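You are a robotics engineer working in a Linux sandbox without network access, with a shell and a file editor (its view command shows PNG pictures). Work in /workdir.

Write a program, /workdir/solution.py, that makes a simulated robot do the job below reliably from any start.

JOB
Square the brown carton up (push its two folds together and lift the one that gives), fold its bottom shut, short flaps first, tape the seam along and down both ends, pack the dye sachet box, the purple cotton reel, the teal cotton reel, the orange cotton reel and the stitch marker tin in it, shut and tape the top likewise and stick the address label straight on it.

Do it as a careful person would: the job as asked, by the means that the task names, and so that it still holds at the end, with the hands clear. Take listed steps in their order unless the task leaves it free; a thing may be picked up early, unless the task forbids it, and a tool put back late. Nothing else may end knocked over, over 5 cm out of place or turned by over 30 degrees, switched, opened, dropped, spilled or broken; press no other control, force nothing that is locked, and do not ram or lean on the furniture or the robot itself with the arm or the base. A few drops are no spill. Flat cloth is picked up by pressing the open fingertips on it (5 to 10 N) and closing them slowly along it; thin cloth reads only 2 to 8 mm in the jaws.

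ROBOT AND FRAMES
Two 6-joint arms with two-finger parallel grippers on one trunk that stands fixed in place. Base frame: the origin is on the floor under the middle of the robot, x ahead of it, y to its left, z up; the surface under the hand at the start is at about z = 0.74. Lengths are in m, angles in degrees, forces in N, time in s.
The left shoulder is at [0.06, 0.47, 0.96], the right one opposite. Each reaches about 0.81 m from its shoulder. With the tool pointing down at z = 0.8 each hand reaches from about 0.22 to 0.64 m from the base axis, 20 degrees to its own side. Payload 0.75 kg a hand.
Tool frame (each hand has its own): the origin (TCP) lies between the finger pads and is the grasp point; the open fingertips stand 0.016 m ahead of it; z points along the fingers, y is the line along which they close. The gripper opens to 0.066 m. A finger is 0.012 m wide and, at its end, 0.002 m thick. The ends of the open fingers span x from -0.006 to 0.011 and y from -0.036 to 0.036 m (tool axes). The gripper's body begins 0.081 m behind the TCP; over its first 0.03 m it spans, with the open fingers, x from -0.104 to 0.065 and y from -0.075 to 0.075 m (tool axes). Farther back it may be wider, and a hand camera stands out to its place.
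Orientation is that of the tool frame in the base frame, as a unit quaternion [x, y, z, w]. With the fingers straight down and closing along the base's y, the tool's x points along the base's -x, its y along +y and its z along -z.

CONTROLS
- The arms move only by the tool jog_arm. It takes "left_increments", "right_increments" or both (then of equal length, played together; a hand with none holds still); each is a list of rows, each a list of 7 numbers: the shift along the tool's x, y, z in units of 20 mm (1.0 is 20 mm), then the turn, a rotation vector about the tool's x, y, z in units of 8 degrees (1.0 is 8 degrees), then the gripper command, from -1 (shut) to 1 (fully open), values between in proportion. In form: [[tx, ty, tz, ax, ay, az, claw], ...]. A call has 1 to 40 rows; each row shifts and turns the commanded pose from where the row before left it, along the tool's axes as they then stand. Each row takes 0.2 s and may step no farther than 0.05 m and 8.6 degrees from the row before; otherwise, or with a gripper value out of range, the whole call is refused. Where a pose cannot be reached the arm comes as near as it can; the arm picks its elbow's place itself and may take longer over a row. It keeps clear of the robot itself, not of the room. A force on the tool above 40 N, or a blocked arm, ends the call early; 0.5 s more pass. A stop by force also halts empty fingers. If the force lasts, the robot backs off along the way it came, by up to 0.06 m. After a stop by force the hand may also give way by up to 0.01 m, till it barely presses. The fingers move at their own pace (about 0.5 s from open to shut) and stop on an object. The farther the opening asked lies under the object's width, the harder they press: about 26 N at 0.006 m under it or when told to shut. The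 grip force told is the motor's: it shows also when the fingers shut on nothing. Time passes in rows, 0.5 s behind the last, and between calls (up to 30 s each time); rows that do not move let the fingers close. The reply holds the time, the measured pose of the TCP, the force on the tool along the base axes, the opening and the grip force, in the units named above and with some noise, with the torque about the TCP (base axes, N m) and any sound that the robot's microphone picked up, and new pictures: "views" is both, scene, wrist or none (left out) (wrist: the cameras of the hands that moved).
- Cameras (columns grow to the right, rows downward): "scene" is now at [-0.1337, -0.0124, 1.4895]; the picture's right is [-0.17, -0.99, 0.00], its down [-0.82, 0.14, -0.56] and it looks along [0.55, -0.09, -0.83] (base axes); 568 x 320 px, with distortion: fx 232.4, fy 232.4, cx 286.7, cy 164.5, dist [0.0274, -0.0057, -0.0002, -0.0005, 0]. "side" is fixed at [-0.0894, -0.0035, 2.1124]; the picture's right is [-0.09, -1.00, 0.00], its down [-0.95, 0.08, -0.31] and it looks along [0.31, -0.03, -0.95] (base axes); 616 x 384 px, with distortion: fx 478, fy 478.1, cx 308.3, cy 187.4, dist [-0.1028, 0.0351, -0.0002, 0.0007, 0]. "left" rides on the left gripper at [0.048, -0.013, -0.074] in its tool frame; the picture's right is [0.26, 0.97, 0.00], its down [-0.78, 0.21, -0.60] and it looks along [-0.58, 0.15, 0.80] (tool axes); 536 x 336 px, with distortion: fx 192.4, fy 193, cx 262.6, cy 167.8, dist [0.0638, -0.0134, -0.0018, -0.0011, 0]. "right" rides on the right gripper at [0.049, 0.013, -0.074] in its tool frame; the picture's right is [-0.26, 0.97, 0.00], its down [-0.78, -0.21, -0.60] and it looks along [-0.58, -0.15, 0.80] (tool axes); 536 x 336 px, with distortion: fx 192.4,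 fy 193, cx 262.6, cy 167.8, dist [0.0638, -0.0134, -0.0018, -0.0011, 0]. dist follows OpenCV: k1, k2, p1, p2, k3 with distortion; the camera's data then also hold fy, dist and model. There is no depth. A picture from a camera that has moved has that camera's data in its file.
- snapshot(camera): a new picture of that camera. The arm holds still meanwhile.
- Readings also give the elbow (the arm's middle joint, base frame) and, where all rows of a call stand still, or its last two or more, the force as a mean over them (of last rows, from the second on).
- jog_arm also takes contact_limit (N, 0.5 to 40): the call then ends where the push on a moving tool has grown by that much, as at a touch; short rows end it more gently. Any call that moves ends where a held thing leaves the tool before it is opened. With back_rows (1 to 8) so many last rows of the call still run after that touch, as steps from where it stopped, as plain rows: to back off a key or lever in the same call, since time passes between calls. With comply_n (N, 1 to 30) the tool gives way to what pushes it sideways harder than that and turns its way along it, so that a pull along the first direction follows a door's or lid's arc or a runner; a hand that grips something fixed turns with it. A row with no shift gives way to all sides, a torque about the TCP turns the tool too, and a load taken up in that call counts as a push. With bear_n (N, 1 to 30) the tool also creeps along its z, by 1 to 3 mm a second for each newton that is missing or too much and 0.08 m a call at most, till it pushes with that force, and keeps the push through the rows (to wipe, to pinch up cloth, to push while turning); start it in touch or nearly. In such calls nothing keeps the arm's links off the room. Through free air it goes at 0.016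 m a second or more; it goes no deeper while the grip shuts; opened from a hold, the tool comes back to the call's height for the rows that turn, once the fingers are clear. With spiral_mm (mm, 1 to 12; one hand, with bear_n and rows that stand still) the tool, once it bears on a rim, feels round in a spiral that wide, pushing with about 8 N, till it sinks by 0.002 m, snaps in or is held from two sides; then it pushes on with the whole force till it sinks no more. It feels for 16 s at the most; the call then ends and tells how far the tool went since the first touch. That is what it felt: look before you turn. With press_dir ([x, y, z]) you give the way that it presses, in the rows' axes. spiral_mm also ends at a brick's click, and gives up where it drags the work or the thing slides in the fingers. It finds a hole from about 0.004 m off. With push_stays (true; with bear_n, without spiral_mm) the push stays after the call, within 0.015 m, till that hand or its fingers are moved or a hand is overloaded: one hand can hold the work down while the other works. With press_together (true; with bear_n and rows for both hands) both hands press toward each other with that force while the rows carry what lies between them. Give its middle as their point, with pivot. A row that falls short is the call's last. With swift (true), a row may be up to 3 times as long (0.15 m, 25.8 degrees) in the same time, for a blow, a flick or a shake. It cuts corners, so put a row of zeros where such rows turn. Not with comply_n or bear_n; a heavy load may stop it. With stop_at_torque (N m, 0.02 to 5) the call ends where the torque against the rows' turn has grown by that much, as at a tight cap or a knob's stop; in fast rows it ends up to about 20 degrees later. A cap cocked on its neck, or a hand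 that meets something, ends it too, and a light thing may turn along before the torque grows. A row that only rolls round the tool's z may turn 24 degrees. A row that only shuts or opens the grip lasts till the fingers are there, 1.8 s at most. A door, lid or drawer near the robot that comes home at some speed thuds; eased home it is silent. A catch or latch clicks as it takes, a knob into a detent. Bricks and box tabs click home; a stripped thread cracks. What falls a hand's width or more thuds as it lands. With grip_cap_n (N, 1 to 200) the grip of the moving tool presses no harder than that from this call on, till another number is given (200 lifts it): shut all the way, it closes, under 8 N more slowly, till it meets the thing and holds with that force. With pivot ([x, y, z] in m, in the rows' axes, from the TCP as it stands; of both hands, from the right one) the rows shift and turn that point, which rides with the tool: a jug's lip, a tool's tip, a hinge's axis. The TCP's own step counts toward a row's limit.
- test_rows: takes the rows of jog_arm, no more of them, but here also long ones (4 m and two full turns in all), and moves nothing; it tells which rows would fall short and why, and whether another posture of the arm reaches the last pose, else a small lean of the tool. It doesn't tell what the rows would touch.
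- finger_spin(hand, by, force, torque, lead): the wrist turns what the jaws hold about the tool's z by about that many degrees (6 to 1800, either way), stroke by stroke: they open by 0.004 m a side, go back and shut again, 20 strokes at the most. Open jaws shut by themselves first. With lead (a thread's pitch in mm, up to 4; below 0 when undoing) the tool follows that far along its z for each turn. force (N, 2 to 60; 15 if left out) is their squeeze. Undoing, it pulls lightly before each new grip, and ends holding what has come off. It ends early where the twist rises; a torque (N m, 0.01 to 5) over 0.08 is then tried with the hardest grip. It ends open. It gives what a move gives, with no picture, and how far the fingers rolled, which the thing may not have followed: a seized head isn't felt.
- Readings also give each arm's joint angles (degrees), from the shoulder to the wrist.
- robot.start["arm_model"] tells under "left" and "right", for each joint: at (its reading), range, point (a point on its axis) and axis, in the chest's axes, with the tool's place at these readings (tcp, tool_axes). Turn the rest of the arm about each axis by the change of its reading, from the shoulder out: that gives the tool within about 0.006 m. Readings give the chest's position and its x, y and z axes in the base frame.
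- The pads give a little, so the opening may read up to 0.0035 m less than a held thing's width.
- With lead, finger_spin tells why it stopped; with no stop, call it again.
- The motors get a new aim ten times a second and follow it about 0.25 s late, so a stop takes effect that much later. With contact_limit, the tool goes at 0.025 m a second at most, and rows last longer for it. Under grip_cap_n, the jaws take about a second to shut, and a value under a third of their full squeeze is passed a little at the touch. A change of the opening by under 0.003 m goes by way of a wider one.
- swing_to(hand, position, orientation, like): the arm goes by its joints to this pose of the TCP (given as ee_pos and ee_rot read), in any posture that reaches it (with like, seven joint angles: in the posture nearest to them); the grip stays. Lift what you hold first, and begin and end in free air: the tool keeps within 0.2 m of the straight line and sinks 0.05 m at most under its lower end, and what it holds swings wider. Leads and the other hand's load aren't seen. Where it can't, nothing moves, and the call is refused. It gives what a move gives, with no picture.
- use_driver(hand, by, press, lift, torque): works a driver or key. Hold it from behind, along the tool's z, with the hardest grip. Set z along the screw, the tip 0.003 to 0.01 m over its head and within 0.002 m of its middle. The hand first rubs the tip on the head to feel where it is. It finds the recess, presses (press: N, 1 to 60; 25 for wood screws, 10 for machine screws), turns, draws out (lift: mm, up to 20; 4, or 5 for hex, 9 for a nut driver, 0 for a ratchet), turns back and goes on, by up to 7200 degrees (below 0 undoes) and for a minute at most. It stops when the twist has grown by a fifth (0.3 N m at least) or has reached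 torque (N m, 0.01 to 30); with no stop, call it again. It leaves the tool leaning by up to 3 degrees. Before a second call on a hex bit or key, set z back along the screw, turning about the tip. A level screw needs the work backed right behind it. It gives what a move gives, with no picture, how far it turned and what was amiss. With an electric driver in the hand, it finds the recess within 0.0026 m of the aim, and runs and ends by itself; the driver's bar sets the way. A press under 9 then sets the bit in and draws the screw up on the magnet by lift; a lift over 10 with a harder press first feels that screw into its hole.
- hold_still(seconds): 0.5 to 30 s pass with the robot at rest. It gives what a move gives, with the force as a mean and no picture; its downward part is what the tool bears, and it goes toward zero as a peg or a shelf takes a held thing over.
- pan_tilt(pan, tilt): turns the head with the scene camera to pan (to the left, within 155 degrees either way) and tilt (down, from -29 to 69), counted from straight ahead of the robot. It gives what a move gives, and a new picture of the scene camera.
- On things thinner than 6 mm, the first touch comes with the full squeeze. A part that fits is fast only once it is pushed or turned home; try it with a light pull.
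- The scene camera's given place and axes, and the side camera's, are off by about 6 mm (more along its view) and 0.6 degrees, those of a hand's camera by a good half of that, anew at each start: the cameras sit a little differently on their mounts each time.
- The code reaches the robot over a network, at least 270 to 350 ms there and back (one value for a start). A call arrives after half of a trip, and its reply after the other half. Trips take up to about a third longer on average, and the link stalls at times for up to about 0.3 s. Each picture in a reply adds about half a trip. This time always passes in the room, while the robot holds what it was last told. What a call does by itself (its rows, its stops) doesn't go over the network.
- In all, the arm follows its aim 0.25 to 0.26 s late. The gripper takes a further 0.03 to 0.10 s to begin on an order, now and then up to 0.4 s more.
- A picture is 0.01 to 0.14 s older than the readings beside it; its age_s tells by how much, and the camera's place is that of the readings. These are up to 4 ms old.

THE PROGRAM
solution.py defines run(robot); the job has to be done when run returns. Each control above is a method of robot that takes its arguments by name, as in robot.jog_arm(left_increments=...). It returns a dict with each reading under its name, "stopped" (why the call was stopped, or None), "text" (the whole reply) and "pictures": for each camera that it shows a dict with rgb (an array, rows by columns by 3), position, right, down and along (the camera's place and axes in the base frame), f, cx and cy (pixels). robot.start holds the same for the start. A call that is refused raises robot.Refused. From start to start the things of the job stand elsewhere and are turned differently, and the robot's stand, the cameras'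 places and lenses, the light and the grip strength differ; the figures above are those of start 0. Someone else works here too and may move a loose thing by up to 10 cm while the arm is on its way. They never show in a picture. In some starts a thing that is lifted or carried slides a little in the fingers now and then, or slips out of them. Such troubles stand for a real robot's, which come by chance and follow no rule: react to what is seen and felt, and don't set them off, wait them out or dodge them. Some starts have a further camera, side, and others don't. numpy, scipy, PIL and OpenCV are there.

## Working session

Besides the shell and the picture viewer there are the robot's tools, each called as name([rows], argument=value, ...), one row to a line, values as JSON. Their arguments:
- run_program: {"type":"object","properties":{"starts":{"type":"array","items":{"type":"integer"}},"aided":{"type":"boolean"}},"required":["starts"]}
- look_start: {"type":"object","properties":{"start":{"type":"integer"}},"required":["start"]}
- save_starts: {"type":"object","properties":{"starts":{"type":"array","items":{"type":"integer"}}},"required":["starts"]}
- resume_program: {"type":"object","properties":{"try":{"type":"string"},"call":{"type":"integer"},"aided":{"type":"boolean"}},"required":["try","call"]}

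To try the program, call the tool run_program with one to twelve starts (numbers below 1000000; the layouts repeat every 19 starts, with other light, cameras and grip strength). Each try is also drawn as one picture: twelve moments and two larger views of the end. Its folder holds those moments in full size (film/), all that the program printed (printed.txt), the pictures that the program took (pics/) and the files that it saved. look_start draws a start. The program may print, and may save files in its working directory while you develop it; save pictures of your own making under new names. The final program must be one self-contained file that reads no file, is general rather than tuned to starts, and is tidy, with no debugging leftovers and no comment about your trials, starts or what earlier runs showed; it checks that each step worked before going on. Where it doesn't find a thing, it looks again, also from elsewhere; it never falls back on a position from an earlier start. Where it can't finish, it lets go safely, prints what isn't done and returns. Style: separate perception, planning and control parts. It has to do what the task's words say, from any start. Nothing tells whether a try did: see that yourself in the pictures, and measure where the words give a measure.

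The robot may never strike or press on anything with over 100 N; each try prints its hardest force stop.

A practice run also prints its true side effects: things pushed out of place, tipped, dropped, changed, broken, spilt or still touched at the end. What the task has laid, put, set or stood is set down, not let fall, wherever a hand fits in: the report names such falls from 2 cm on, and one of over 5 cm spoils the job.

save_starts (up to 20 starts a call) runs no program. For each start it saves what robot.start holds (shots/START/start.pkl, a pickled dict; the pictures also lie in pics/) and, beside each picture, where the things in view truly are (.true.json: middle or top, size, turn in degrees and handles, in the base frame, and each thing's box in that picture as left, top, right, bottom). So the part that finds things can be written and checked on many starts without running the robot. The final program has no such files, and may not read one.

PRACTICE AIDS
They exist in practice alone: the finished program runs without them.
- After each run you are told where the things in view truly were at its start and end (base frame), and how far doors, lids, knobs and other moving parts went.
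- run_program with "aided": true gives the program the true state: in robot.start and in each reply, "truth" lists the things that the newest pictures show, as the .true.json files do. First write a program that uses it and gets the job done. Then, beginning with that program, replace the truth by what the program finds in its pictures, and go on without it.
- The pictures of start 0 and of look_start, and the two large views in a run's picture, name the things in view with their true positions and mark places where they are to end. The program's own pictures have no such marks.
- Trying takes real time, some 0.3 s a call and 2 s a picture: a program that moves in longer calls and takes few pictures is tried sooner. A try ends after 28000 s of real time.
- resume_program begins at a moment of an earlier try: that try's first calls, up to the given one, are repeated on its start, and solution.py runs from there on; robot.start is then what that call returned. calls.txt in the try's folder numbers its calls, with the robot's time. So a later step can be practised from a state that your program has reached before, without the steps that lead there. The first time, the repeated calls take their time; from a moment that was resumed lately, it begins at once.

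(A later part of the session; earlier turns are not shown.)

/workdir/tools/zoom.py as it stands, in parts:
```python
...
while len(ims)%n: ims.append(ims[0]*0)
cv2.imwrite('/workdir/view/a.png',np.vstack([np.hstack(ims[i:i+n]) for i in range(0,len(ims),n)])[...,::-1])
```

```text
truly, at the start (base frame, m): brown carton middle [0.299, -0.168, 0.742], turned -92.0 degrees; dye sachet box middle [0.313, 0.285, 0.755], turned -116.0 degrees; brown carton inside top [0.254, -0.166, 0.818], turned -92.0 degrees; purple cotton reel middle [0.429, 0.284, 0.761], turned -66.0 degrees; teal cotton reel middle [0.257, 0.033, 0.761], turned 114.0 degrees; orange cotton reel middle [0.341, 0.02, 0.761], turned 35.0 degrees; stitch marker tin middle [0.298, 0.162, 0.753], turned 166.0 degrees; address label middle [0.47, 0.099, 0.815], turned -81.0 degrees; brown carton left top flap middle [0.385, -0.136, 0.748], turned to 0.0 degrees (shut 90.0, open 0.0); brown carton front top flap middle [0.387, -0.172, 0.742], turned to 0.0 degrees (shut 90.0, open 0.0); brown carton left wall middle [0.3, -0.133, 0.748], turned to 2.0 degrees (shut 90.0, open 0.0); leaflet middle [0.601, -0.2, 0.873], turned -86.0 degrees; brown carton back top flap middle [0.382, -0.321, 0.751], turned to 0.0 degrees (shut 90.0, open 0.0); brown carton left bottom flap middle [0.215, -0.13, 0.748], turned to 0.0 degrees (shut 90.0, open 0.0); brown carton back wall middle [0.293, -0.318, 0.751], turned to 178.0 degrees (shut 90.0, open 0.0); brown carton front bottom flap middle [0.21, -0.165, 0.742], turned to 0.0 degrees (shut 90.0, open 0.0)
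truly, at the end (base frame, m): brown carton middle [0.41, -0.119, 0.792], turned -43.0 degrees; dye sachet box middle [0.321, -0.182, 0.761], turned -134.0 degrees; brown carton inside top [0.358, -0.175, 0.748], turned -43.0 degrees; purple cotton reel middle [0.35, -0.227, 0.767], turned -123.0 degrees; teal cotton reel middle [0.385, -0.185, 0.767], turned 142.0 degrees; orange cotton reel middle [0.376, -0.135, 0.766], turned 157.0 degrees; stitch marker tin middle [0.38, -0.159, 0.801], turned -101.0 degrees; address label middle [0.377, -0.155, 0.845], turned -132.0 degrees; red tape gun middle [0.421, -0.589, 0.769], turned -2.0 degrees; brown carton back top flap middle [0.336, -0.208, 0.843], turned to 90.6 degrees (shut 90.0, open 0.0); brown carton back wall middle [0.31, -0.236, 0.792], turned to 92.6 degrees (shut 90.0, open 0.0); brown carton right top flap middle [0.414, -0.229, 0.83], turned to 103.7 degrees (shut 90.0, open 0.0)
truly, parts that move: brown carton left top flap turns from 90 (shut) to 0 (open) degrees: 0 at the start, 0 to 172 on the way, 104.2 at the end; brown carton front top flap turns from 90 (shut) to 0 (open) degrees: 0 at the start, -73.2 to 90.7 on the way, 90.7 at the end; brown carton left wall turns from 90 (shut) to 0 (open) degrees: 2 at the start, 2 to 135 on the way, 87.4 at the end; brown carton back top flap turns from 90 (shut) to 0 (open) degrees: 0 at the start, -76.1 to 90.7 on the way, 90.6 at the end; brown carton left bottom flap turns from 90 (shut) to 0 (open) degrees: 0 at the start, 0 to 172 on the way, 89.8 at the end; brown carton back wall turns from 90 (shut) to 0 (open) degrees: 178 at the start, 45 to 178 on the way, 92.6 at the end; brown carton front bottom flap turns from 90 (shut) to 0 (open) degrees: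 0 at the start, 0 to 90.7 on the way, 90.1 at the end; brown carton back bottom flap turns from 90 (shut) to 0 (open) degrees: 0 at the start, 0 to 90.7 on the way, 90.1 at the end
Trying again: stopped in row 5 (right hand): the held thing left the tool.
Trying again: the orange cotton reel is not where it was.
The carton is packed, taped and labelled.

start 311: the program ran to its end; ended at 1077 s after 459 calls; force stops 0; side effects: none; picture: runs/120_start311/film.png
truly, at the start (base frame, m): brown carton middle [0.384, -0.147, 0.742], turned -87.0 degrees; dye sachet box middle [0.479, 0.086, 0.755], turned 13.0 degrees; brown carton inside top [0.339, -0.15, 0.818], turned -87.0 degrees; purple cotton reel middle [0.435, 0.207, 0.761], turned 22.0 degrees; teal cotton reel middle [0.33, 0.345, 0.761], turned 56.0 degrees; orange cotton reel middle [0.286, 0.041, 0.761], turned -88.0 degrees; stitch marker tin middle [0.408, 0.306, 0.753], turned 84.0 degrees; address label middle [0.528, 0.201, 0.815], turned -90.0 degrees; brown carton left wall middle [0.381, -0.112, 0.748], turned to 2.0 degrees (shut 90.0, open 0.0); brown carton left bottom flap middle [0.297, -0.117, 0.748], turned to 0.0 degrees (shut 90.0, open 0.0); brown carton front bottom flap middle [0.295, -0.152, 0.742], turned to 0.0 degrees (shut 90.0, open 0.0); brown carton left top flap middle [0.466, -0.107, 0.748], turned to 0.0 degrees (shut 90.0, open 0.0); brown carton front top flap middle [0.472, -0.142, 0.742], turned to 0.0 degrees (shut 90.0, open 0.0); brown carton back wall middle [0.392, -0.297, 0.751], turned to 178.0 degrees (shut 90.0, open 0.0); brown carton back bottom flap middle [0.304, -0.302, 0.751], turned to 0.0 degrees (shut 90.0, open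 0.0); label feeder middle [0.554, 0.201, 0.777], turned -90.0 degrees
truly, at the end (base frame, m): brown carton middle [0.401, -0.042, 0.792], turned -34.0 degrees; dye sachet box middle [0.319, -0.121, 0.761], turned -125.0 degrees; brown carton inside top [0.358, -0.105, 0.748], turned -34.0 degrees; purple cotton reel middle [0.356, -0.16, 0.767], turned -101.0 degrees; teal cotton reel middle [0.384, -0.112, 0.767], turned 166.0 degrees; orange cotton reel middle [0.368, -0.061, 0.766], turned 61.0 degrees; stitch marker tin middle [0.377, -0.086, 0.801], turned -161.0 degrees; address label middle [0.381, -0.08, 0.845], turned -125.0 degrees; red tape gun middle [0.427, -0.533, 0.769], turned 13.0 degrees
truly, parts that move: brown carton left wall turns from 90 (shut) to 0 (open) degrees: 2 at the start, 2 to 135 on the way, 87.4 at the end; brown carton left bottom flap turns from 90 (shut) to 0 (open) degrees: 0 at the start, 0 to 172 on the way, 89.8 at the end; brown carton front bottom flap turns from 90 (shut) to 0 (open) degrees: 0 at the start, -1.4 to 90.7 on the way, 90.1 at the end; brown carton left top flap turns from 90 (shut) to 0 (open) degrees: 0 at the start, 0 to 172 on the way, 104.7 at the end; brown carton front top flap turns from 90 (shut) to 0 (open) degrees: 0 at the start, -79.4 to 90.7 on the way, 90.7 at the end; brown carton back wall turns from 90 (shut) to 0 (open) degrees: 178 at the start, 45 to 178 on the way, 92.6 at the end; brown carton back bottom flap turns from 90 (shut) to 0 (open) degrees: 0 at the start, 0 to 90.7 on the way, 90.1 at the end; brown carton back top flap turns from 90 (shut) to 0 (open) degrees: 0 at the start, -75.4 to 90.7 on the way, 90.7 at the end
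The carton is packed, taped and labelled.

start 312: the program ran to its end; ended at 1366 s after 558 calls; force stops 0; side effects: none; picture: runs/120_start312/film.png
truly, at the start (base frame, m): brown carton middle [0.33, -0.031, 0.742], turned -82.0 degrees; dye sachet box middle [0.327, 0.301, 0.755], turned 46.0 degrees; brown carton inside top [0.286, -0.037, 0.818], turned -82.0 degrees; purple cotton reel middle [0.389, 0.135, 0.761], turned -165.0 degrees; teal cotton reel middle [0.306, 0.188, 0.761], turned -169.0 degrees; orange cotton reel middle [0.511, 0.022, 0.761], turned -91.0 degrees; stitch marker tin middle [0.431, 0.209, 0.753], turned -177.0 degrees; address label middle [0.579, 0.136, 0.815], turned -98.0 degrees; brown carton left wall middle [0.326, 0.004, 0.748], turned to 2.0 degrees (shut 90.0, open 0.0); brown carton left top flap middle [0.41, 0.015, 0.748], turned to 0.0 degrees (shut 90.0, open 0.0); brown carton front top flap middle [0.418, -0.019, 0.742], turned to 0.0 degrees (shut 90.0, open 0.0); brown carton left bottom flap middle [0.242, -0.007, 0.748], turned to 0.0 degrees (shut 90.0, open 0.0); brown carton back wall middle [0.351, -0.179, 0.751], turned to 178.0 degrees (shut 90.0, open 0.0); brown carton front bottom flap middle [0.242, -0.043, 0.742], turned to 0.0 degrees (shut 90.0, open 0.0); brown carton back top flap middle [0.439, -0.167, 0.751], turned to 0.0 degrees (shut 90.0, open 0.0); brown carton back bottom flap middle [0.263, -0.191, 0.751], turned to 0.0 degrees (shut 90.0, open 0.0)
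truly, at the end (base frame, m): brown carton middle [0.398, -0.044, 0.792], turned -34.0 degrees; dye sachet box middle [0.318, -0.12, 0.761], turned 58.0 degrees; brown carton inside top [0.355, -0.107, 0.748], turned -34.0 degrees; purple cotton reel middle [0.35, -0.16, 0.767], turned 146.0 degrees; teal cotton reel middle [0.384, -0.109, 0.767], turned -14.0 degrees; orange cotton reel middle [0.368, -0.06, 0.766], turned -20.0 degrees; stitch marker tin middle [0.374, -0.085, 0.801], turned -92.0 degrees; address label middle [0.375, -0.085, 0.845], turned -124.0 degrees; red tape gun middle [0.409, -0.448, 0.769], turned 20.0 degrees
truly, parts that move: brown carton left wall turns from 90 (shut) to 0 (open) degrees: 2 at the start, 2 to 135 on the way, 87.4 at the end; brown carton left top flap turns from 90 (shut) to 0 (open) degrees: 0 at the start, 0 to 172 on the way, 104 at the end; brown carton front top flap turns from 90 (shut) to 0 (open) degrees: 0 at the start, -77.5 to 90.8 on the way, 90.7 at the end; brown carton left bottom flap turns from 90 (shut) to 0 (open) degrees: 0 at the start, 0 to 172 on the way, 89.8 at the end; brown carton back wall turns from 90 (shut) to 0 (open) degrees: 178 at the start, 45 to 178 on the way, 92.6 at the end; brown carton front bottom flap turns from 90 (shut) to 0 (open) degrees: 0 at the start, -1.5 to 90.7 on the way, 90.1 at the end; brown carton back top flap turns from 90 (shut) to 0 (open) degrees: 0 at the start, -76.7 to 90.8 on the way, 90.7 at the end; brown carton back bottom flap turns from 90 (shut) to 0 (open) degrees: 0 at the start, 0 to 90.7 on the way, 90.1 at the end
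Trying again: stopped in row 4 (left hand): the held thing left the tool.
Trying again: stopped in row 1 (right hand): the held thing left the tool.
Trying again: stopped in row 4 (left hand): the held thing left the tool.
Trying again: the tape does not run along the seam and down both ends.
The carton is packed, taped and labelled.

start 313: the program ran to its end; ended at 1080 s after 438 calls; force stops 0; side effects: none; picture: runs/120_start313/film.png
truly, at the start (base frame, m): dye sachet box middle [0.258, 0.37, 0.755], turned -95.0 degrees; brown carton inside top [0.297, -0.045, 0.818], turned -90.0 degrees; purple cotton reel middle [0.348, 0.229, 0.761], turned -4.0 degrees; teal cotton reel middle [0.403, 0.117, 0.761], turned 169.0 degrees; orange cotton reel middle [0.293, 0.116, 0.761], turned 87.0 degrees; stitch marker tin middle [0.363, 0.39, 0.753], turned 113.0 degrees; address label middle [0.462, 0.23, 0.815], turned -90.0 degrees; brown carton left wall middle [0.342, -0.01, 0.748], turned to 2.0 degrees (shut 90.0, open 0.0); brown carton left top flap middle [0.427, -0.01, 0.748], turned to 0.0 degrees (shut 90.0, open 0.0); brown carton left bottom flap middle [0.257, -0.01, 0.748], turned to 0.0 degrees (shut 90.0, open 0.0); brown carton front top flap middle [0.431, -0.045, 0.742], turned to 0.0 degrees (shut 90.0, open 0.0); brown carton front bottom flap middle [0.253, -0.045, 0.742], turned to 0.0 degrees (shut 90.0, open 0.0); brown carton back wall middle [0.342, -0.195, 0.751], turned to 178.0 degrees (shut 90.0, open 0.0); brown carton back top flap middle [0.431, -0.195, 0.751], turned to 0.0 degrees (shut 90.0, open 0.0); brown carton back bottom flap middle [0.253, -0.195, 0.751], turned to 0.0 degrees (shut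 90.0, open 0.0); leaflet middle [0.641, -0.12, 0.873], turned -90.0 degrees
truly, at the end (base frame, m): brown carton middle [0.401, -0.031, 0.792], turned -36.0 degrees; dye sachet box middle [0.317, -0.106, 0.761], turned -125.0 degrees; brown carton inside top [0.356, -0.093, 0.748], turned -36.0 degrees; purple cotton reel middle [0.352, -0.146, 0.767], turned -86.0 degrees; teal cotton reel middle [0.381, -0.098, 0.767], turned 83.0 degrees; orange cotton reel middle [0.37, -0.048, 0.766], turned 113.0 degrees; stitch marker tin middle [0.378, -0.073, 0.801], turned -118.0 degrees; address label middle [0.377, -0.067, 0.845], turned -126.0 degrees; red tape gun middle [0.377, -0.456, 0.769], turned 10.0 degrees
truly, parts that move: brown carton left wall turns from 90 (shut) to 0 (open) degrees: 2 at the start, 2 to 135 on the way, 87.5 at the end; brown carton left top flap turns from 90 (shut) to 0 (open) degrees: 0 at the start, 0 to 172 on the way, 104 at the end; brown carton left bottom flap turns from 90 (shut) to 0 (open) degrees: 0 at the start, 0 to 172 on the way, 89.7 at the end; brown carton front top flap turns from 90 (shut) to 0 (open) degrees: 0 at the start, -74 to 90.7 on the way, 90.7 at the end; brown carton front bottom flap turns from 90 (shut) to 0 (open) degrees: 0 at the start, -1.5 to 90.7 on the way, 90 at the end; brown carton back wall turns from 90 (shut) to 0 (open) degrees: 178 at the start, 45 to 178 on the way, 92.5 at the end; brown carton back top flap turns from 90 (shut) to 0 (open) degrees: 0 at the start, -75.5 to 90.7 on the way, 90.4 at the end; brown carton back bottom flap turns from 90 (shut) to 0 (open) degrees: 0 at the start, 0 to 90.7 on the way, 90 at the end
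The carton is packed, taped and labelled.

start 314: the program ran to its end; ended at 1135 s after 472 calls; force stops 0; side effects: none; picture: runs/120_start314/film.png
truly, at the start (base frame, m): dye sachet box middle [0.415, 0.146, 0.755], turned -175.0 degrees; brown carton inside top [0.347, -0.195, 0.818], turned -90.0 degrees; purple cotton reel middle [0.404, 0.007, 0.761], turned 70.0 degrees; teal cotton reel middle [0.302, 0.127, 0.761], turned -179.0 degrees; orange cotton reel middle [0.474, 0.215, 0.761], turned 111.0 degrees; stitch marker tin middle [0.329, 0.013, 0.753], turned 104.0 degrees; address label middle [0.512, 0.08, 0.815], turned -90.0 degrees; brown carton front top flap middle [0.481, -0.195, 0.742], turned to 0.0 degrees (shut 90.0, open 0.0); brown carton left wall middle [0.392, -0.16, 0.748], turned to 2.0 degrees (shut 90.0, open 0.0); brown carton left top flap middle [0.477, -0.16, 0.748], turned to 0.0 degrees (shut 90.0, open 0.0); brown carton back wall middle [0.392, -0.345, 0.751], turned to 178.0 degrees (shut 90.0, open 0.0); brown carton back top flap middle [0.481, -0.345, 0.751], turned to 0.0 degrees (shut 90.0, open 0.0); brown carton front bottom flap middle [0.303, -0.195, 0.742], turned to 0.0 degrees (shut 90.0, open 0.0); brown carton left bottom flap middle [0.307, -0.16, 0.748], turned to 0.0 degrees (shut 90.0, open 0.0); brown carton back bottom flap middle [0.303, -0.345, 0.751], turned to 0.0 degrees (shut 90.0, open 0.0); leaflet middle [0.691, -0.27, 0.873], turned -90.0 degrees
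truly, at the end (base frame, m): brown carton middle [0.398, -0.039, 0.792], turned -34.0 degrees; dye sachet box middle [0.313, -0.118, 0.762], turned 59.0 degrees; brown carton inside top [0.355, -0.103, 0.748], turned -34.0 degrees; purple cotton reel middle [0.349, -0.156, 0.766], turned -42.0 degrees; teal cotton reel middle [0.383, -0.104, 0.767], turned -131.0 degrees; orange cotton reel middle [0.365, -0.051, 0.767], turned -132.0 degrees; stitch marker tin middle [0.371, -0.079, 0.801], turned -136.0 degrees; address label middle [0.375, -0.08, 0.845], turned -123.0 degrees; red tape gun middle [0.419, -0.604, 0.769], turned 10.0 degrees
truly, parts that move: brown carton front top flap turns from 90 (shut) to 0 (open) degrees: 0 at the start, -79.3 to 90.7 on the way, 90.7 at the end; brown carton left wall turns from 90 (shut) to 0 (open) degrees: 2 at the start, 2 to 135 on the way, 87.5 at the end; brown carton left top flap turns from 90 (shut) to 0 (open) degrees: 0 at the start, 0 to 172 on the way, 103.9 at the end; brown carton back wall turns from 90 (shut) to 0 (open) degrees: 178 at the start, 45 to 178 on the way, 92.5 at the end; brown carton back top flap turns from 90 (shut) to 0 (open) degrees: 0 at the start, -78.4 to 90.7 on the way, 90.5 at the end; brown carton front bottom flap turns from 90 (shut) to 0 (open) degrees: 0 at the start, -0.7 to 90.7 on the way, 90.1 at the end; brown carton left bottom flap turns from 90 (shut) to 0 (open) degrees: 0 at the start, 0 to 172 on the way, 89.7 at the end; brown carton back bottom flap turns from 90 (shut) to 0 (open) degrees: 0 at the start, 0 to 90.7 on the way, 90 at the end
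The carton is packed, taped and labelled.

start 315: the program ran to its end; ended at 1136 s after 480 calls; force stops 0; side effects: none; picture: runs/120_start315/film.png
truly, at the start (base frame, m): brown carton middle [0.362, -0.177, 0.742], turned -84.0 degrees; dye sachet box middle [0.53, 0.242, 0.755], turned -79.0 degrees; brown carton inside top [0.318, -0.182, 0.818], turned -84.0 degrees; purple cotton reel middle [0.271, 0.013, 0.761], turned 67.0 degrees; teal cotton reel middle [0.408, 0.294, 0.761], turned -115.0 degrees; orange cotton reel middle [0.369, 0.082, 0.761], turned -10.0 degrees; stitch marker tin middle [0.37, 0.16, 0.753], turned -8.0 degrees; address label middle [0.485, 0.098, 0.815], turned -108.0 degrees; brown carton left bottom flap middle [0.273, -0.152, 0.748], turned to 0.0 degrees (shut 90.0, open 0.0); brown carton front bottom flap middle [0.274, -0.187, 0.742], turned to 0.0 degrees (shut 90.0, open 0.0); brown carton left wall middle [0.358, -0.143, 0.748], turned to 2.0 degrees (shut 90.0, open 0.0); label feeder middle [0.509, 0.09, 0.777], turned -108.0 degrees; brown carton left top flap middle [0.442, -0.133, 0.748], turned to 0.0 degrees (shut 90.0, open 0.0); brown carton front top flap middle [0.45, -0.167, 0.742], turned to 0.0 degrees (shut 90.0, open 0.0); brown carton back bottom flap middle [0.29, -0.336, 0.751], turned to 0.0 degrees (shut 90.0, open 0.0); brown carton back wall middle [0.379, -0.326, 0.751], turned to 178.0 degrees (shut 90.0, open 0.0)
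truly, at the end (base frame, m): brown carton middle [0.389, -0.017, 0.792], turned -44.0 degrees; dye sachet box middle [0.298, -0.08, 0.761], turned -135.0 degrees; brown carton inside top [0.336, -0.072, 0.748], turned -44.0 degrees; purple cotton reel middle [0.325, -0.123, 0.767], turned 8.0 degrees; teal cotton reel middle [0.362, -0.081, 0.767], turned -60.0 degrees; orange cotton reel middle [0.358, -0.025, 0.766], turned -8.0 degrees; stitch marker tin middle [0.359, -0.055, 0.801], turned 7.0 degrees; address label middle [0.356, -0.05, 0.845], turned -134.0 degrees; red tape gun middle [0.442, -0.575, 0.769], turned 16.0 degrees
truly, parts that move: brown carton left bottom flap turns from 90 (shut) to 0 (open) degrees: 0 at the start, 0 to 172 on the way, 89.8 at the end; brown carton front bottom flap turns from 90 (shut) to 0 (open) degrees: 0 at the start, -1.5 to 90.7 on the way, 90.1 at the end; brown carton left wall turns from 90 (shut) to 0 (open) degrees: 2 at the start, 2 to 135 on the way, 87.4 at the end; brown carton left top flap turns from 90 (shut) to 0 (open) degrees: 0 at the start, 0 to 172 on the way, 104.8 at the end; brown carton front top flap turns from 90 (shut) to 0 (open) degrees: 0 at the start, -77.2 to 90.7 on the way, 90.7 at the end; brown carton back bottom flap turns from 90 (shut) to 0 (open) degrees: 0 at the start, -1.5 to 90.7 on the way, 90.1 at the end; brown carton back wall turns from 90 (shut) to 0 (open) degrees: 178 at the start, 45 to 178 on the way, 92.6 at the end; brown carton back top flap turns from 90 (shut) to 0 (open) degrees: 0 at the start, -78.9 to 90.7 on the way, 90.5 at the end
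The carton is packed, taped and labelled.

start 316: the program ran to its end; ended at 1158 s after 495 calls; force stops 1, the hardest at 42 N; side effects: none; picture: runs/120_start316/film.png
truly, at the start (base frame, m): brown carton middle [0.35, -0.147, 0.742], turned -78.0 degrees; dye sachet box middle [0.258, 0.274, 0.755], turned 161.0 degrees; brown carton inside top [0.306, -0.156, 0.818], turned -78.0 degrees; purple cotton reel middle [0.383, 0.226, 0.761], turned -56.0 degrees; teal cotton reel middle [0.248, 0.042, 0.761], turned -80.0 degrees; orange cotton reel middle [0.39, 0.015, 0.761], turned 96.0 degrees; stitch marker tin middle [0.363, 0.102, 0.753], turned -30.0 degrees; address label middle [0.484, 0.084, 0.815], turned -96.0 degrees; brown carton left wall middle [0.343, -0.113, 0.748], turned to 2.0 degrees (shut 90.0, open 0.0); brown carton left bottom flap middle [0.26, -0.13, 0.748], turned to 0.0 degrees (shut 90.0, open 0.0); brown carton front bottom flap middle [0.263, -0.165, 0.742], turned to 0.0 degrees (shut 90.0, open 0.0); brown carton left top flap middle [0.426, -0.096, 0.748], turned to 0.0 degrees (shut 90.0, open 0.0); brown carton front top flap middle [0.437, -0.129, 0.742], turned to 0.0 degrees (shut 90.0, open 0.0); brown carton back wall middle [0.38, -0.294, 0.751], turned to 178.0 degrees (shut 90.0, open 0.0); brown carton back bottom flap middle [0.293, -0.312, 0.751], turned to 0.0 degrees (shut 90.0, open 0.0); brown carton back top flap middle [0.467, -0.276, 0.751], turned to 0.0 degrees (shut 90.0, open 0.0)
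truly, at the end (base frame, m): brown carton middle [0.407, -0.069, 0.792], turned -43.0 degrees; dye sachet box middle [0.316, -0.132, 0.761], turned -132.0 degrees; purple cotton reel middle [0.345, -0.177, 0.767], turned -115.0 degrees; teal cotton reel middle [0.383, -0.13, 0.767], turned 108.0 degrees; stitch marker tin middle [0.375, -0.102, 0.801], turned -88.0 degrees; address label middle [0.381, -0.104, 0.845], turned -131.0 degrees; red tape gun middle [0.367, -0.544, 0.769], turned 1.0 degrees
truly, parts that move: brown carton left wall turns from 90 (shut) to 0 (open) degrees: 2 at the start, 2 to 135 on the way, 87.5 at the end; brown carton left bottom flap turns from 90 (shut) to 0 (open) degrees: 0 at the start, 0 to 172 on the way, 89.7 at the end; brown carton front bottom flap turns from 90 (shut) to 0 (open) degrees: 0 at the start, -1.4 to 90.7 on the way, 90.1 at the end; brown carton left top flap turns from 90 (shut) to 0 (open) degrees: 0 at the start, 0 to 172 on the way, 104.7 at the end; brown carton front top flap turns from 90 (shut) to 0 (open) degrees: 0 at the start, -83.5 to 90.7 on the way, 90.7 at the end; brown carton back wall turns from 90 (shut) to 0 (open) degrees: 178 at the start, 45 to 178 on the way, 92.5 at the end; brown carton back bottom flap turns from 90 (shut) to 0 (open) degrees: 0 at the start, 0 to 90.8 on the way, 90.1 at the end; brown carton back top flap turns from 90 (shut) to 0 (open) degrees: 0 at the start, -79.2 to 90.7 on the way, 90.3 at the end
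Trying again: stopped in row 32 (right hand): the force on the tool passed its limit at 42 N (the readings are from after the stop).
The carton is packed, taped and labelled.

start 317: the program ran to its end; ended at 1320 s after 543 calls; force stops 0; side effects: none; picture: runs/120_start317/film.png
truly, at the start (base frame, m): brown carton middle [0.336, -0.261, 0.742], turned -90.0 degrees; dye sachet box middle [0.304, 0.121, 0.755], turned 20.0 degrees; brown carton inside top [0.291, -0.261, 0.818], turned -90.0 degrees; purple cotton reel middle [0.333, -0.08, 0.761], turned 81.0 degrees; teal cotton reel middle [0.295, 0.229, 0.761], turned -146.0 degrees; orange cotton reel middle [0.408, 0.098, 0.761], turned 88.0 degrees; stitch marker tin middle [0.255, -0.018, 0.753], turned -139.0 degrees; address label middle [0.476, -0.028, 0.815], turned -83.0 degrees; brown carton left top flap middle [0.421, -0.226, 0.748], turned to 0.0 degrees (shut 90.0, open 0.0); brown carton front top flap middle [0.424, -0.261, 0.742], turned to 0.0 degrees (shut 90.0, open 0.0); brown carton left wall middle [0.336, -0.226, 0.748], turned to 2.0 degrees (shut 90.0, open 0.0); brown carton back top flap middle [0.424, -0.411, 0.751], turned to 0.0 degrees (shut 90.0, open 0.0); brown carton back wall middle [0.335, -0.411, 0.751], turned to 178.0 degrees (shut 90.0, open 0.0); leaflet middle [0.629, -0.369, 0.873], turned -91.0 degrees; brown carton left bottom flap middle [0.251, -0.225, 0.748], turned to 0.0 degrees (shut 90.0, open 0.0); brown carton front bottom flap middle [0.247, -0.26, 0.742], turned to 0.0 degrees (shut 90.0, open 0.0)
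truly, at the end (base frame, m): brown carton middle [0.422, -0.15, 0.792], turned -41.0 degrees; dye sachet box middle [0.325, -0.21, 0.762], turned -131.0 degrees; brown carton inside top [0.371, -0.208, 0.748], turned -41.0 degrees; purple cotton reel middle [0.359, -0.26, 0.767], turned 40.0 degrees; teal cotton reel middle [0.4, -0.209, 0.767], turned -108.0 degrees; orange cotton reel middle [0.385, -0.157, 0.767], turned -86.0 degrees; stitch marker tin middle [0.39, -0.179, 0.801], turned 60.0 degrees; address label middle [0.395, -0.184, 0.845], turned -127.0 degrees; red tape gun middle [0.369, -0.695, 0.769], turned 13.0 degrees; brown carton back top flap middle [0.351, -0.241, 0.843], turned to 90.6 degrees (shut 90.0, open 0.0); brown carton back wall middle [0.325, -0.269, 0.792], turned to 92.5 degrees (shut 90.0, open 0.0); brown carton right top flap middle [0.429, -0.26, 0.83], turned to 103.3 degrees (shut 90.0, open 0.0); brown carton right wall middle [0.458, -0.284, 0.792], turned to 87.5 degrees (shut 90.0, open 0.0)
truly, parts that move: brown carton left top flap turns from 90 (shut) to 0 (open) degrees: 0 at the start, 0 to 172 on the way, 103.4 at the end; brown carton front top flap turns from 90 (shut) to 0 (open) degrees: 0 at the start, -73.3 to 90.7 on the way, 90.7 at the end; brown carton left wall turns from 90 (shut) to 0 (open) degrees: 2 at the start, 2 to 135 on the way, 87.5 at the end; brown carton back top flap turns from 90 (shut) to 0 (open) degrees: 0 at the start, -75 to 90.7 on the way, 90.6 at the end; brown carton back wall turns from 90 (shut) to 0 (open) degrees: 178 at the start, 45 to 178 on the way, 92.5 at the end; brown carton left bottom flap turns from 90 (shut) to 0 (open) degrees: 0 at the start, 0 to 172 on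 the way, 89.7 at the end; brown carton front bottom flap turns from 90 (shut) to 0 (open) degrees: 0 at the start, 0 to 90.7 on the way, 90.1 at the end; brown carton back bottom flap turns from 90 (shut) to 0 (open) degrees: 0 at the start, 0 to 90.6 on the way, 90 at the end
Trying again: stopped in row 8 (right hand): the held thing left the tool.
The tape gun has slipped from the fingers.
The carton is packed, taped and labelled.

start 318: the program ran to its end; ended at 1102 s after 461 calls; force stops 0; side effects: none; picture: runs/120_start318/film.png
truly, at the start (base frame, m): brown carton middle [0.345, -0.122, 0.742], turned -87.0 degrees; dye sachet box middle [0.406, 0.216, 0.755], turned 13.0 degrees; brown carton inside top [0.3, -0.124, 0.818], turned -87.0 degrees; purple cotton reel middle [0.274, 0.055, 0.761], turned -64.0 degrees; teal cotton reel middle [0.297, 0.171, 0.761], turned 1.0 degrees; orange cotton reel middle [0.378, 0.115, 0.761], turned -141.0 degrees; stitch marker tin middle [0.439, 0.308, 0.753], turned 134.0 degrees; address label middle [0.525, 0.182, 0.815], turned -105.0 degrees; brown carton left wall middle [0.343, -0.087, 0.748], turned to 2.0 degrees (shut 90.0, open 0.0); label feeder middle [0.55, 0.175, 0.777], turned -105.0 degrees; brown carton left bottom flap middle [0.258, -0.091, 0.748], turned to 0.0 degrees (shut 90.0, open 0.0); brown carton front bottom flap middle [0.256, -0.127, 0.742], turned to 0.0 degrees (shut 90.0, open 0.0); brown carton left top flap middle [0.428, -0.083, 0.748], turned to 0.0 degrees (shut 90.0, open 0.0); brown carton front top flap middle [0.433, -0.118, 0.742], turned to 0.0 degrees (shut 90.0, open 0.0); brown carton back wall middle [0.352, -0.272, 0.751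], turned to 178.0 degrees (shut 90.0, open 0.0); brown carton back bottom flap middle [0.263, -0.276, 0.751], turned to 0.0 degrees (shut 90.0, open 0.0)
truly, at the end (base frame, m): brown carton middle [0.395, -0.044, 0.792], turned -34.0 degrees; dye sachet box middle [0.311, -0.123, 0.761], turned -122.0 degrees; brown carton inside top [0.352, -0.107, 0.748], turned -34.0 degrees; purple cotton reel middle [0.351, -0.16, 0.767], turned -24.0 degrees; teal cotton reel middle [0.381, -0.113, 0.767], turned 66.0 degrees; orange cotton reel middle [0.363, -0.065, 0.766], turned 52.0 degrees; stitch marker tin middle [0.371, -0.089, 0.801], turned -140.0 degrees; address label middle [0.373, -0.082, 0.845], turned -123.0 degrees; red tape gun middle [0.423, -0.514, 0.769], turned -4.0 degrees
truly, parts that move: brown carton left wall turns from 90 (shut) to 0 (open) degrees: 2 at the start, 2 to 135 on the way, 87.6 at the end; brown carton left bottom flap turns from 90 (shut) to 0 (open) degrees: 0 at the start, 0 to 172 on the way, 89.7 at the end; brown carton front bottom flap turns from 90 (shut) to 0 (open) degrees: 0 at the start, -1 to 90.7 on the way, 90.1 at the end; brown carton left top flap turns from 90 (shut) to 0 (open) degrees: 0 at the start, 0 to 172 on the way, 104.7 at the end; brown carton front top flap turns from 90 (shut) to 0 (open) degrees: 0 at the start, -80 to 90.7 on the way, 90.7 at the end; brown carton back wall turns from 90 (shut) to 0 (open) degrees: 178 at the start, 45 to 178 on the way, 92.4 at the end; brown carton back bottom flap turns from 90 (shut) to 0 (open) degrees: 0 at the start, 0 to 90.7 on the way, 90.1 at the end; brown carton back top flap turns from 90 (shut) to 0 (open) degrees: 0 at the start, -80.4 to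 90.7 on the way, 90.5 at the end
The carton is packed, taped and labelled.
```

```bash
cd /workdir; python3 - <<'E'
import cv2,glob,numpy as np
ims=[]
for s in [297]+list(range(308,319)):
    f=sorted(glob.glob(f'/workdir/runs/120_start{s}/film/*.png'))[-1]
    i=cv2.imread(f)[70:310,150:530]
    i=cv2.resize(i,(480,int(480*i.shape[0]/i.shape[1])),interpolation=cv2.INTER_CUBIC); cv2.putText(i,str(s),(5,20),0,0.7,(0,255,0),2); ims.append(i)
cv2.imwrite('/workdir/view/a.png',np.vstack([np.hstack(ims[k:k+3]) for k in range(0,12,3)]))
E
```

```text
(no output)
```

View /workdir/view/a.png

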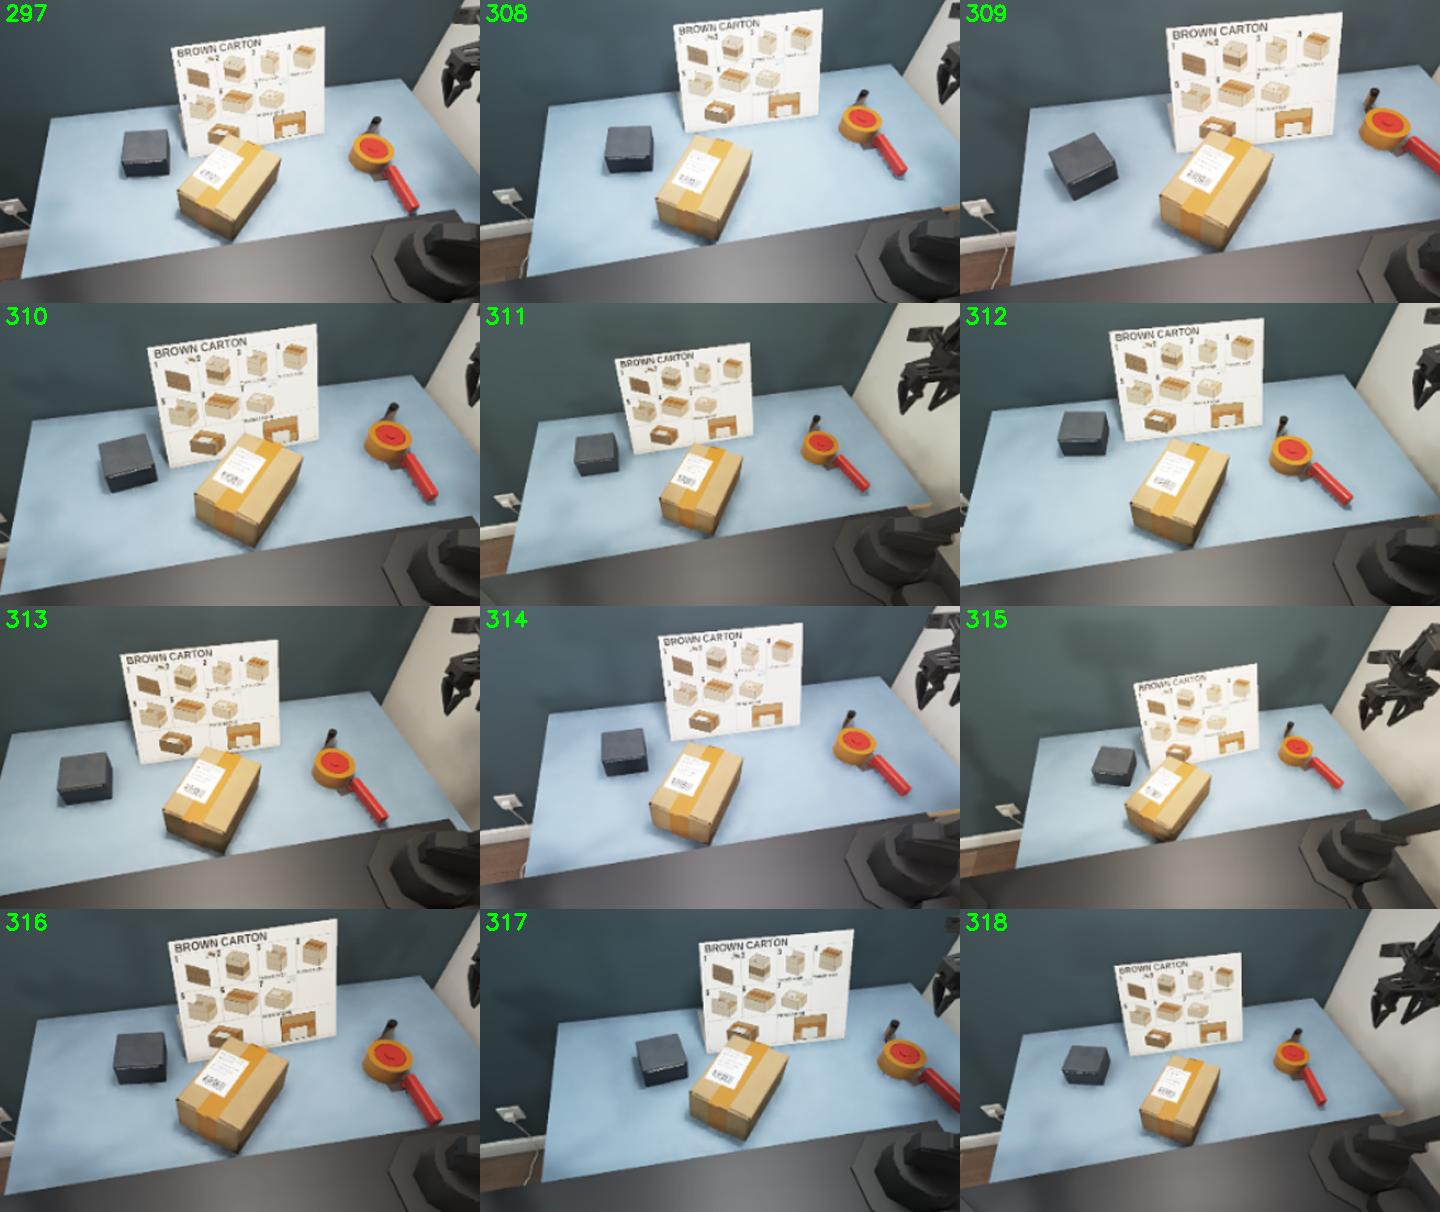

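View /workdir/runs/120_start316/film.png

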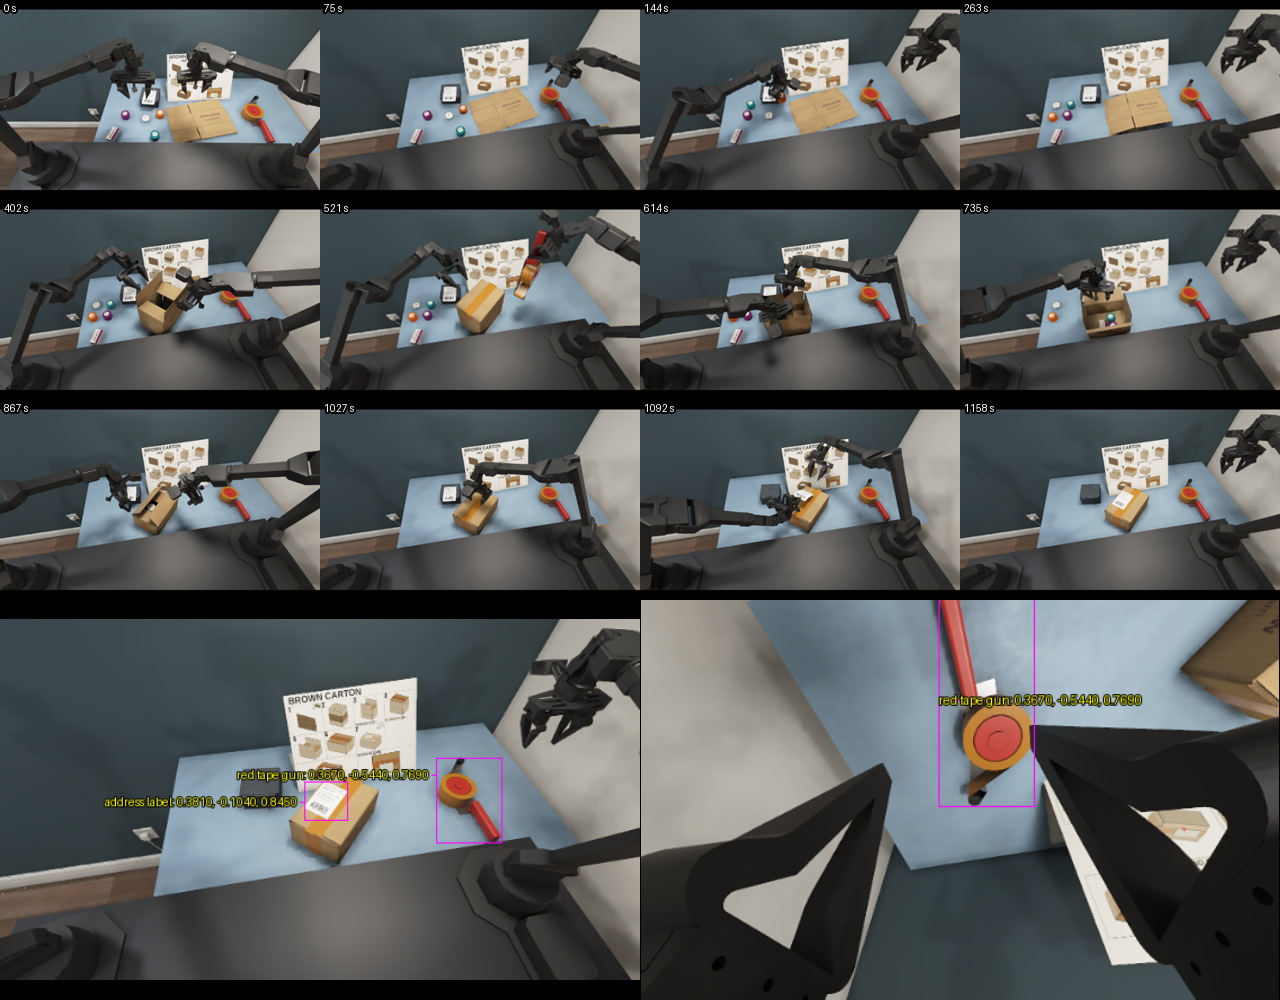

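```bash
cd /workdir; awk '$2>735 && $2<860' runs/120_start316/calls.txt | tr '\n' ';' | cut -c1-1800; ls runs/120_start316/pics | grep png | awk -F_ '$1>330 && $1<400' | tr '\n' ' '
```

```text
319 737.8 s jog_arm;320 738.8 s jog_arm;321 739.0 s snapshot;322 741.0 s jog_arm;323 741.4 s snapshot;324 742.6 s jog_arm;325 745.0 s jog_arm;326 746.8 s jog_arm;327 749.8 s jog_arm;328 753.6 s jog_arm;329 758.0 s jog_arm;330 759.4 s jog_arm;331 761.4 s jog_arm;332 763.2 s jog_arm;333 765.9 s jog_arm;334 766.9 s jog_arm;335 770.1 s jog_arm;336 771.2 s jog_arm;337 771.5 s snapshot;338 773.4 s jog_arm;339 773.7 s snapshot;340 775.0 s jog_arm;341 777.4 s jog_arm;342 779.2 s jog_arm;343 782.4 s jog_arm;344 785.4 s jog_arm;345 789.0 s jog_arm;346 790.4 s jog_arm;347 792.0 s jog_arm;348 793.8 s jog_arm;349 795.8 s jog_arm;350 796.8 s jog_arm;351 800.6 s jog_arm;352 800.9 s snapshot;353 801.4 s snapshot;354 801.8 s snapshot;355 807.2 s jog_arm;356 808.6 s jog_arm;357 810.4 s jog_arm;358 811.6 s jog_arm;359 811.9 s snapshot;360 816.3 s jog_arm;361 824.3 s jog_arm;362 829.9 s jog_arm;363 833.9 s jog_arm;364 835.1 s jog_arm;365 839.8 s jog_arm;366 840.1 s snapshot;367 840.5 s snapshot;368 841.0 s snapshot;369 845.9 s jog_arm;370 847.1 s jog_arm;371 849.2 s jog_arm;372 850.4 s jog_arm;373 851.7 s jog_arm;374 851.9 s snapshot;375 858.9 s jog_arm;
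340_left.png 342_left.png 357_left.png 359_left.png 373_left.png 376_left.png 389_left.png 390_right.png 391_scene.png 396_scene.png 
```

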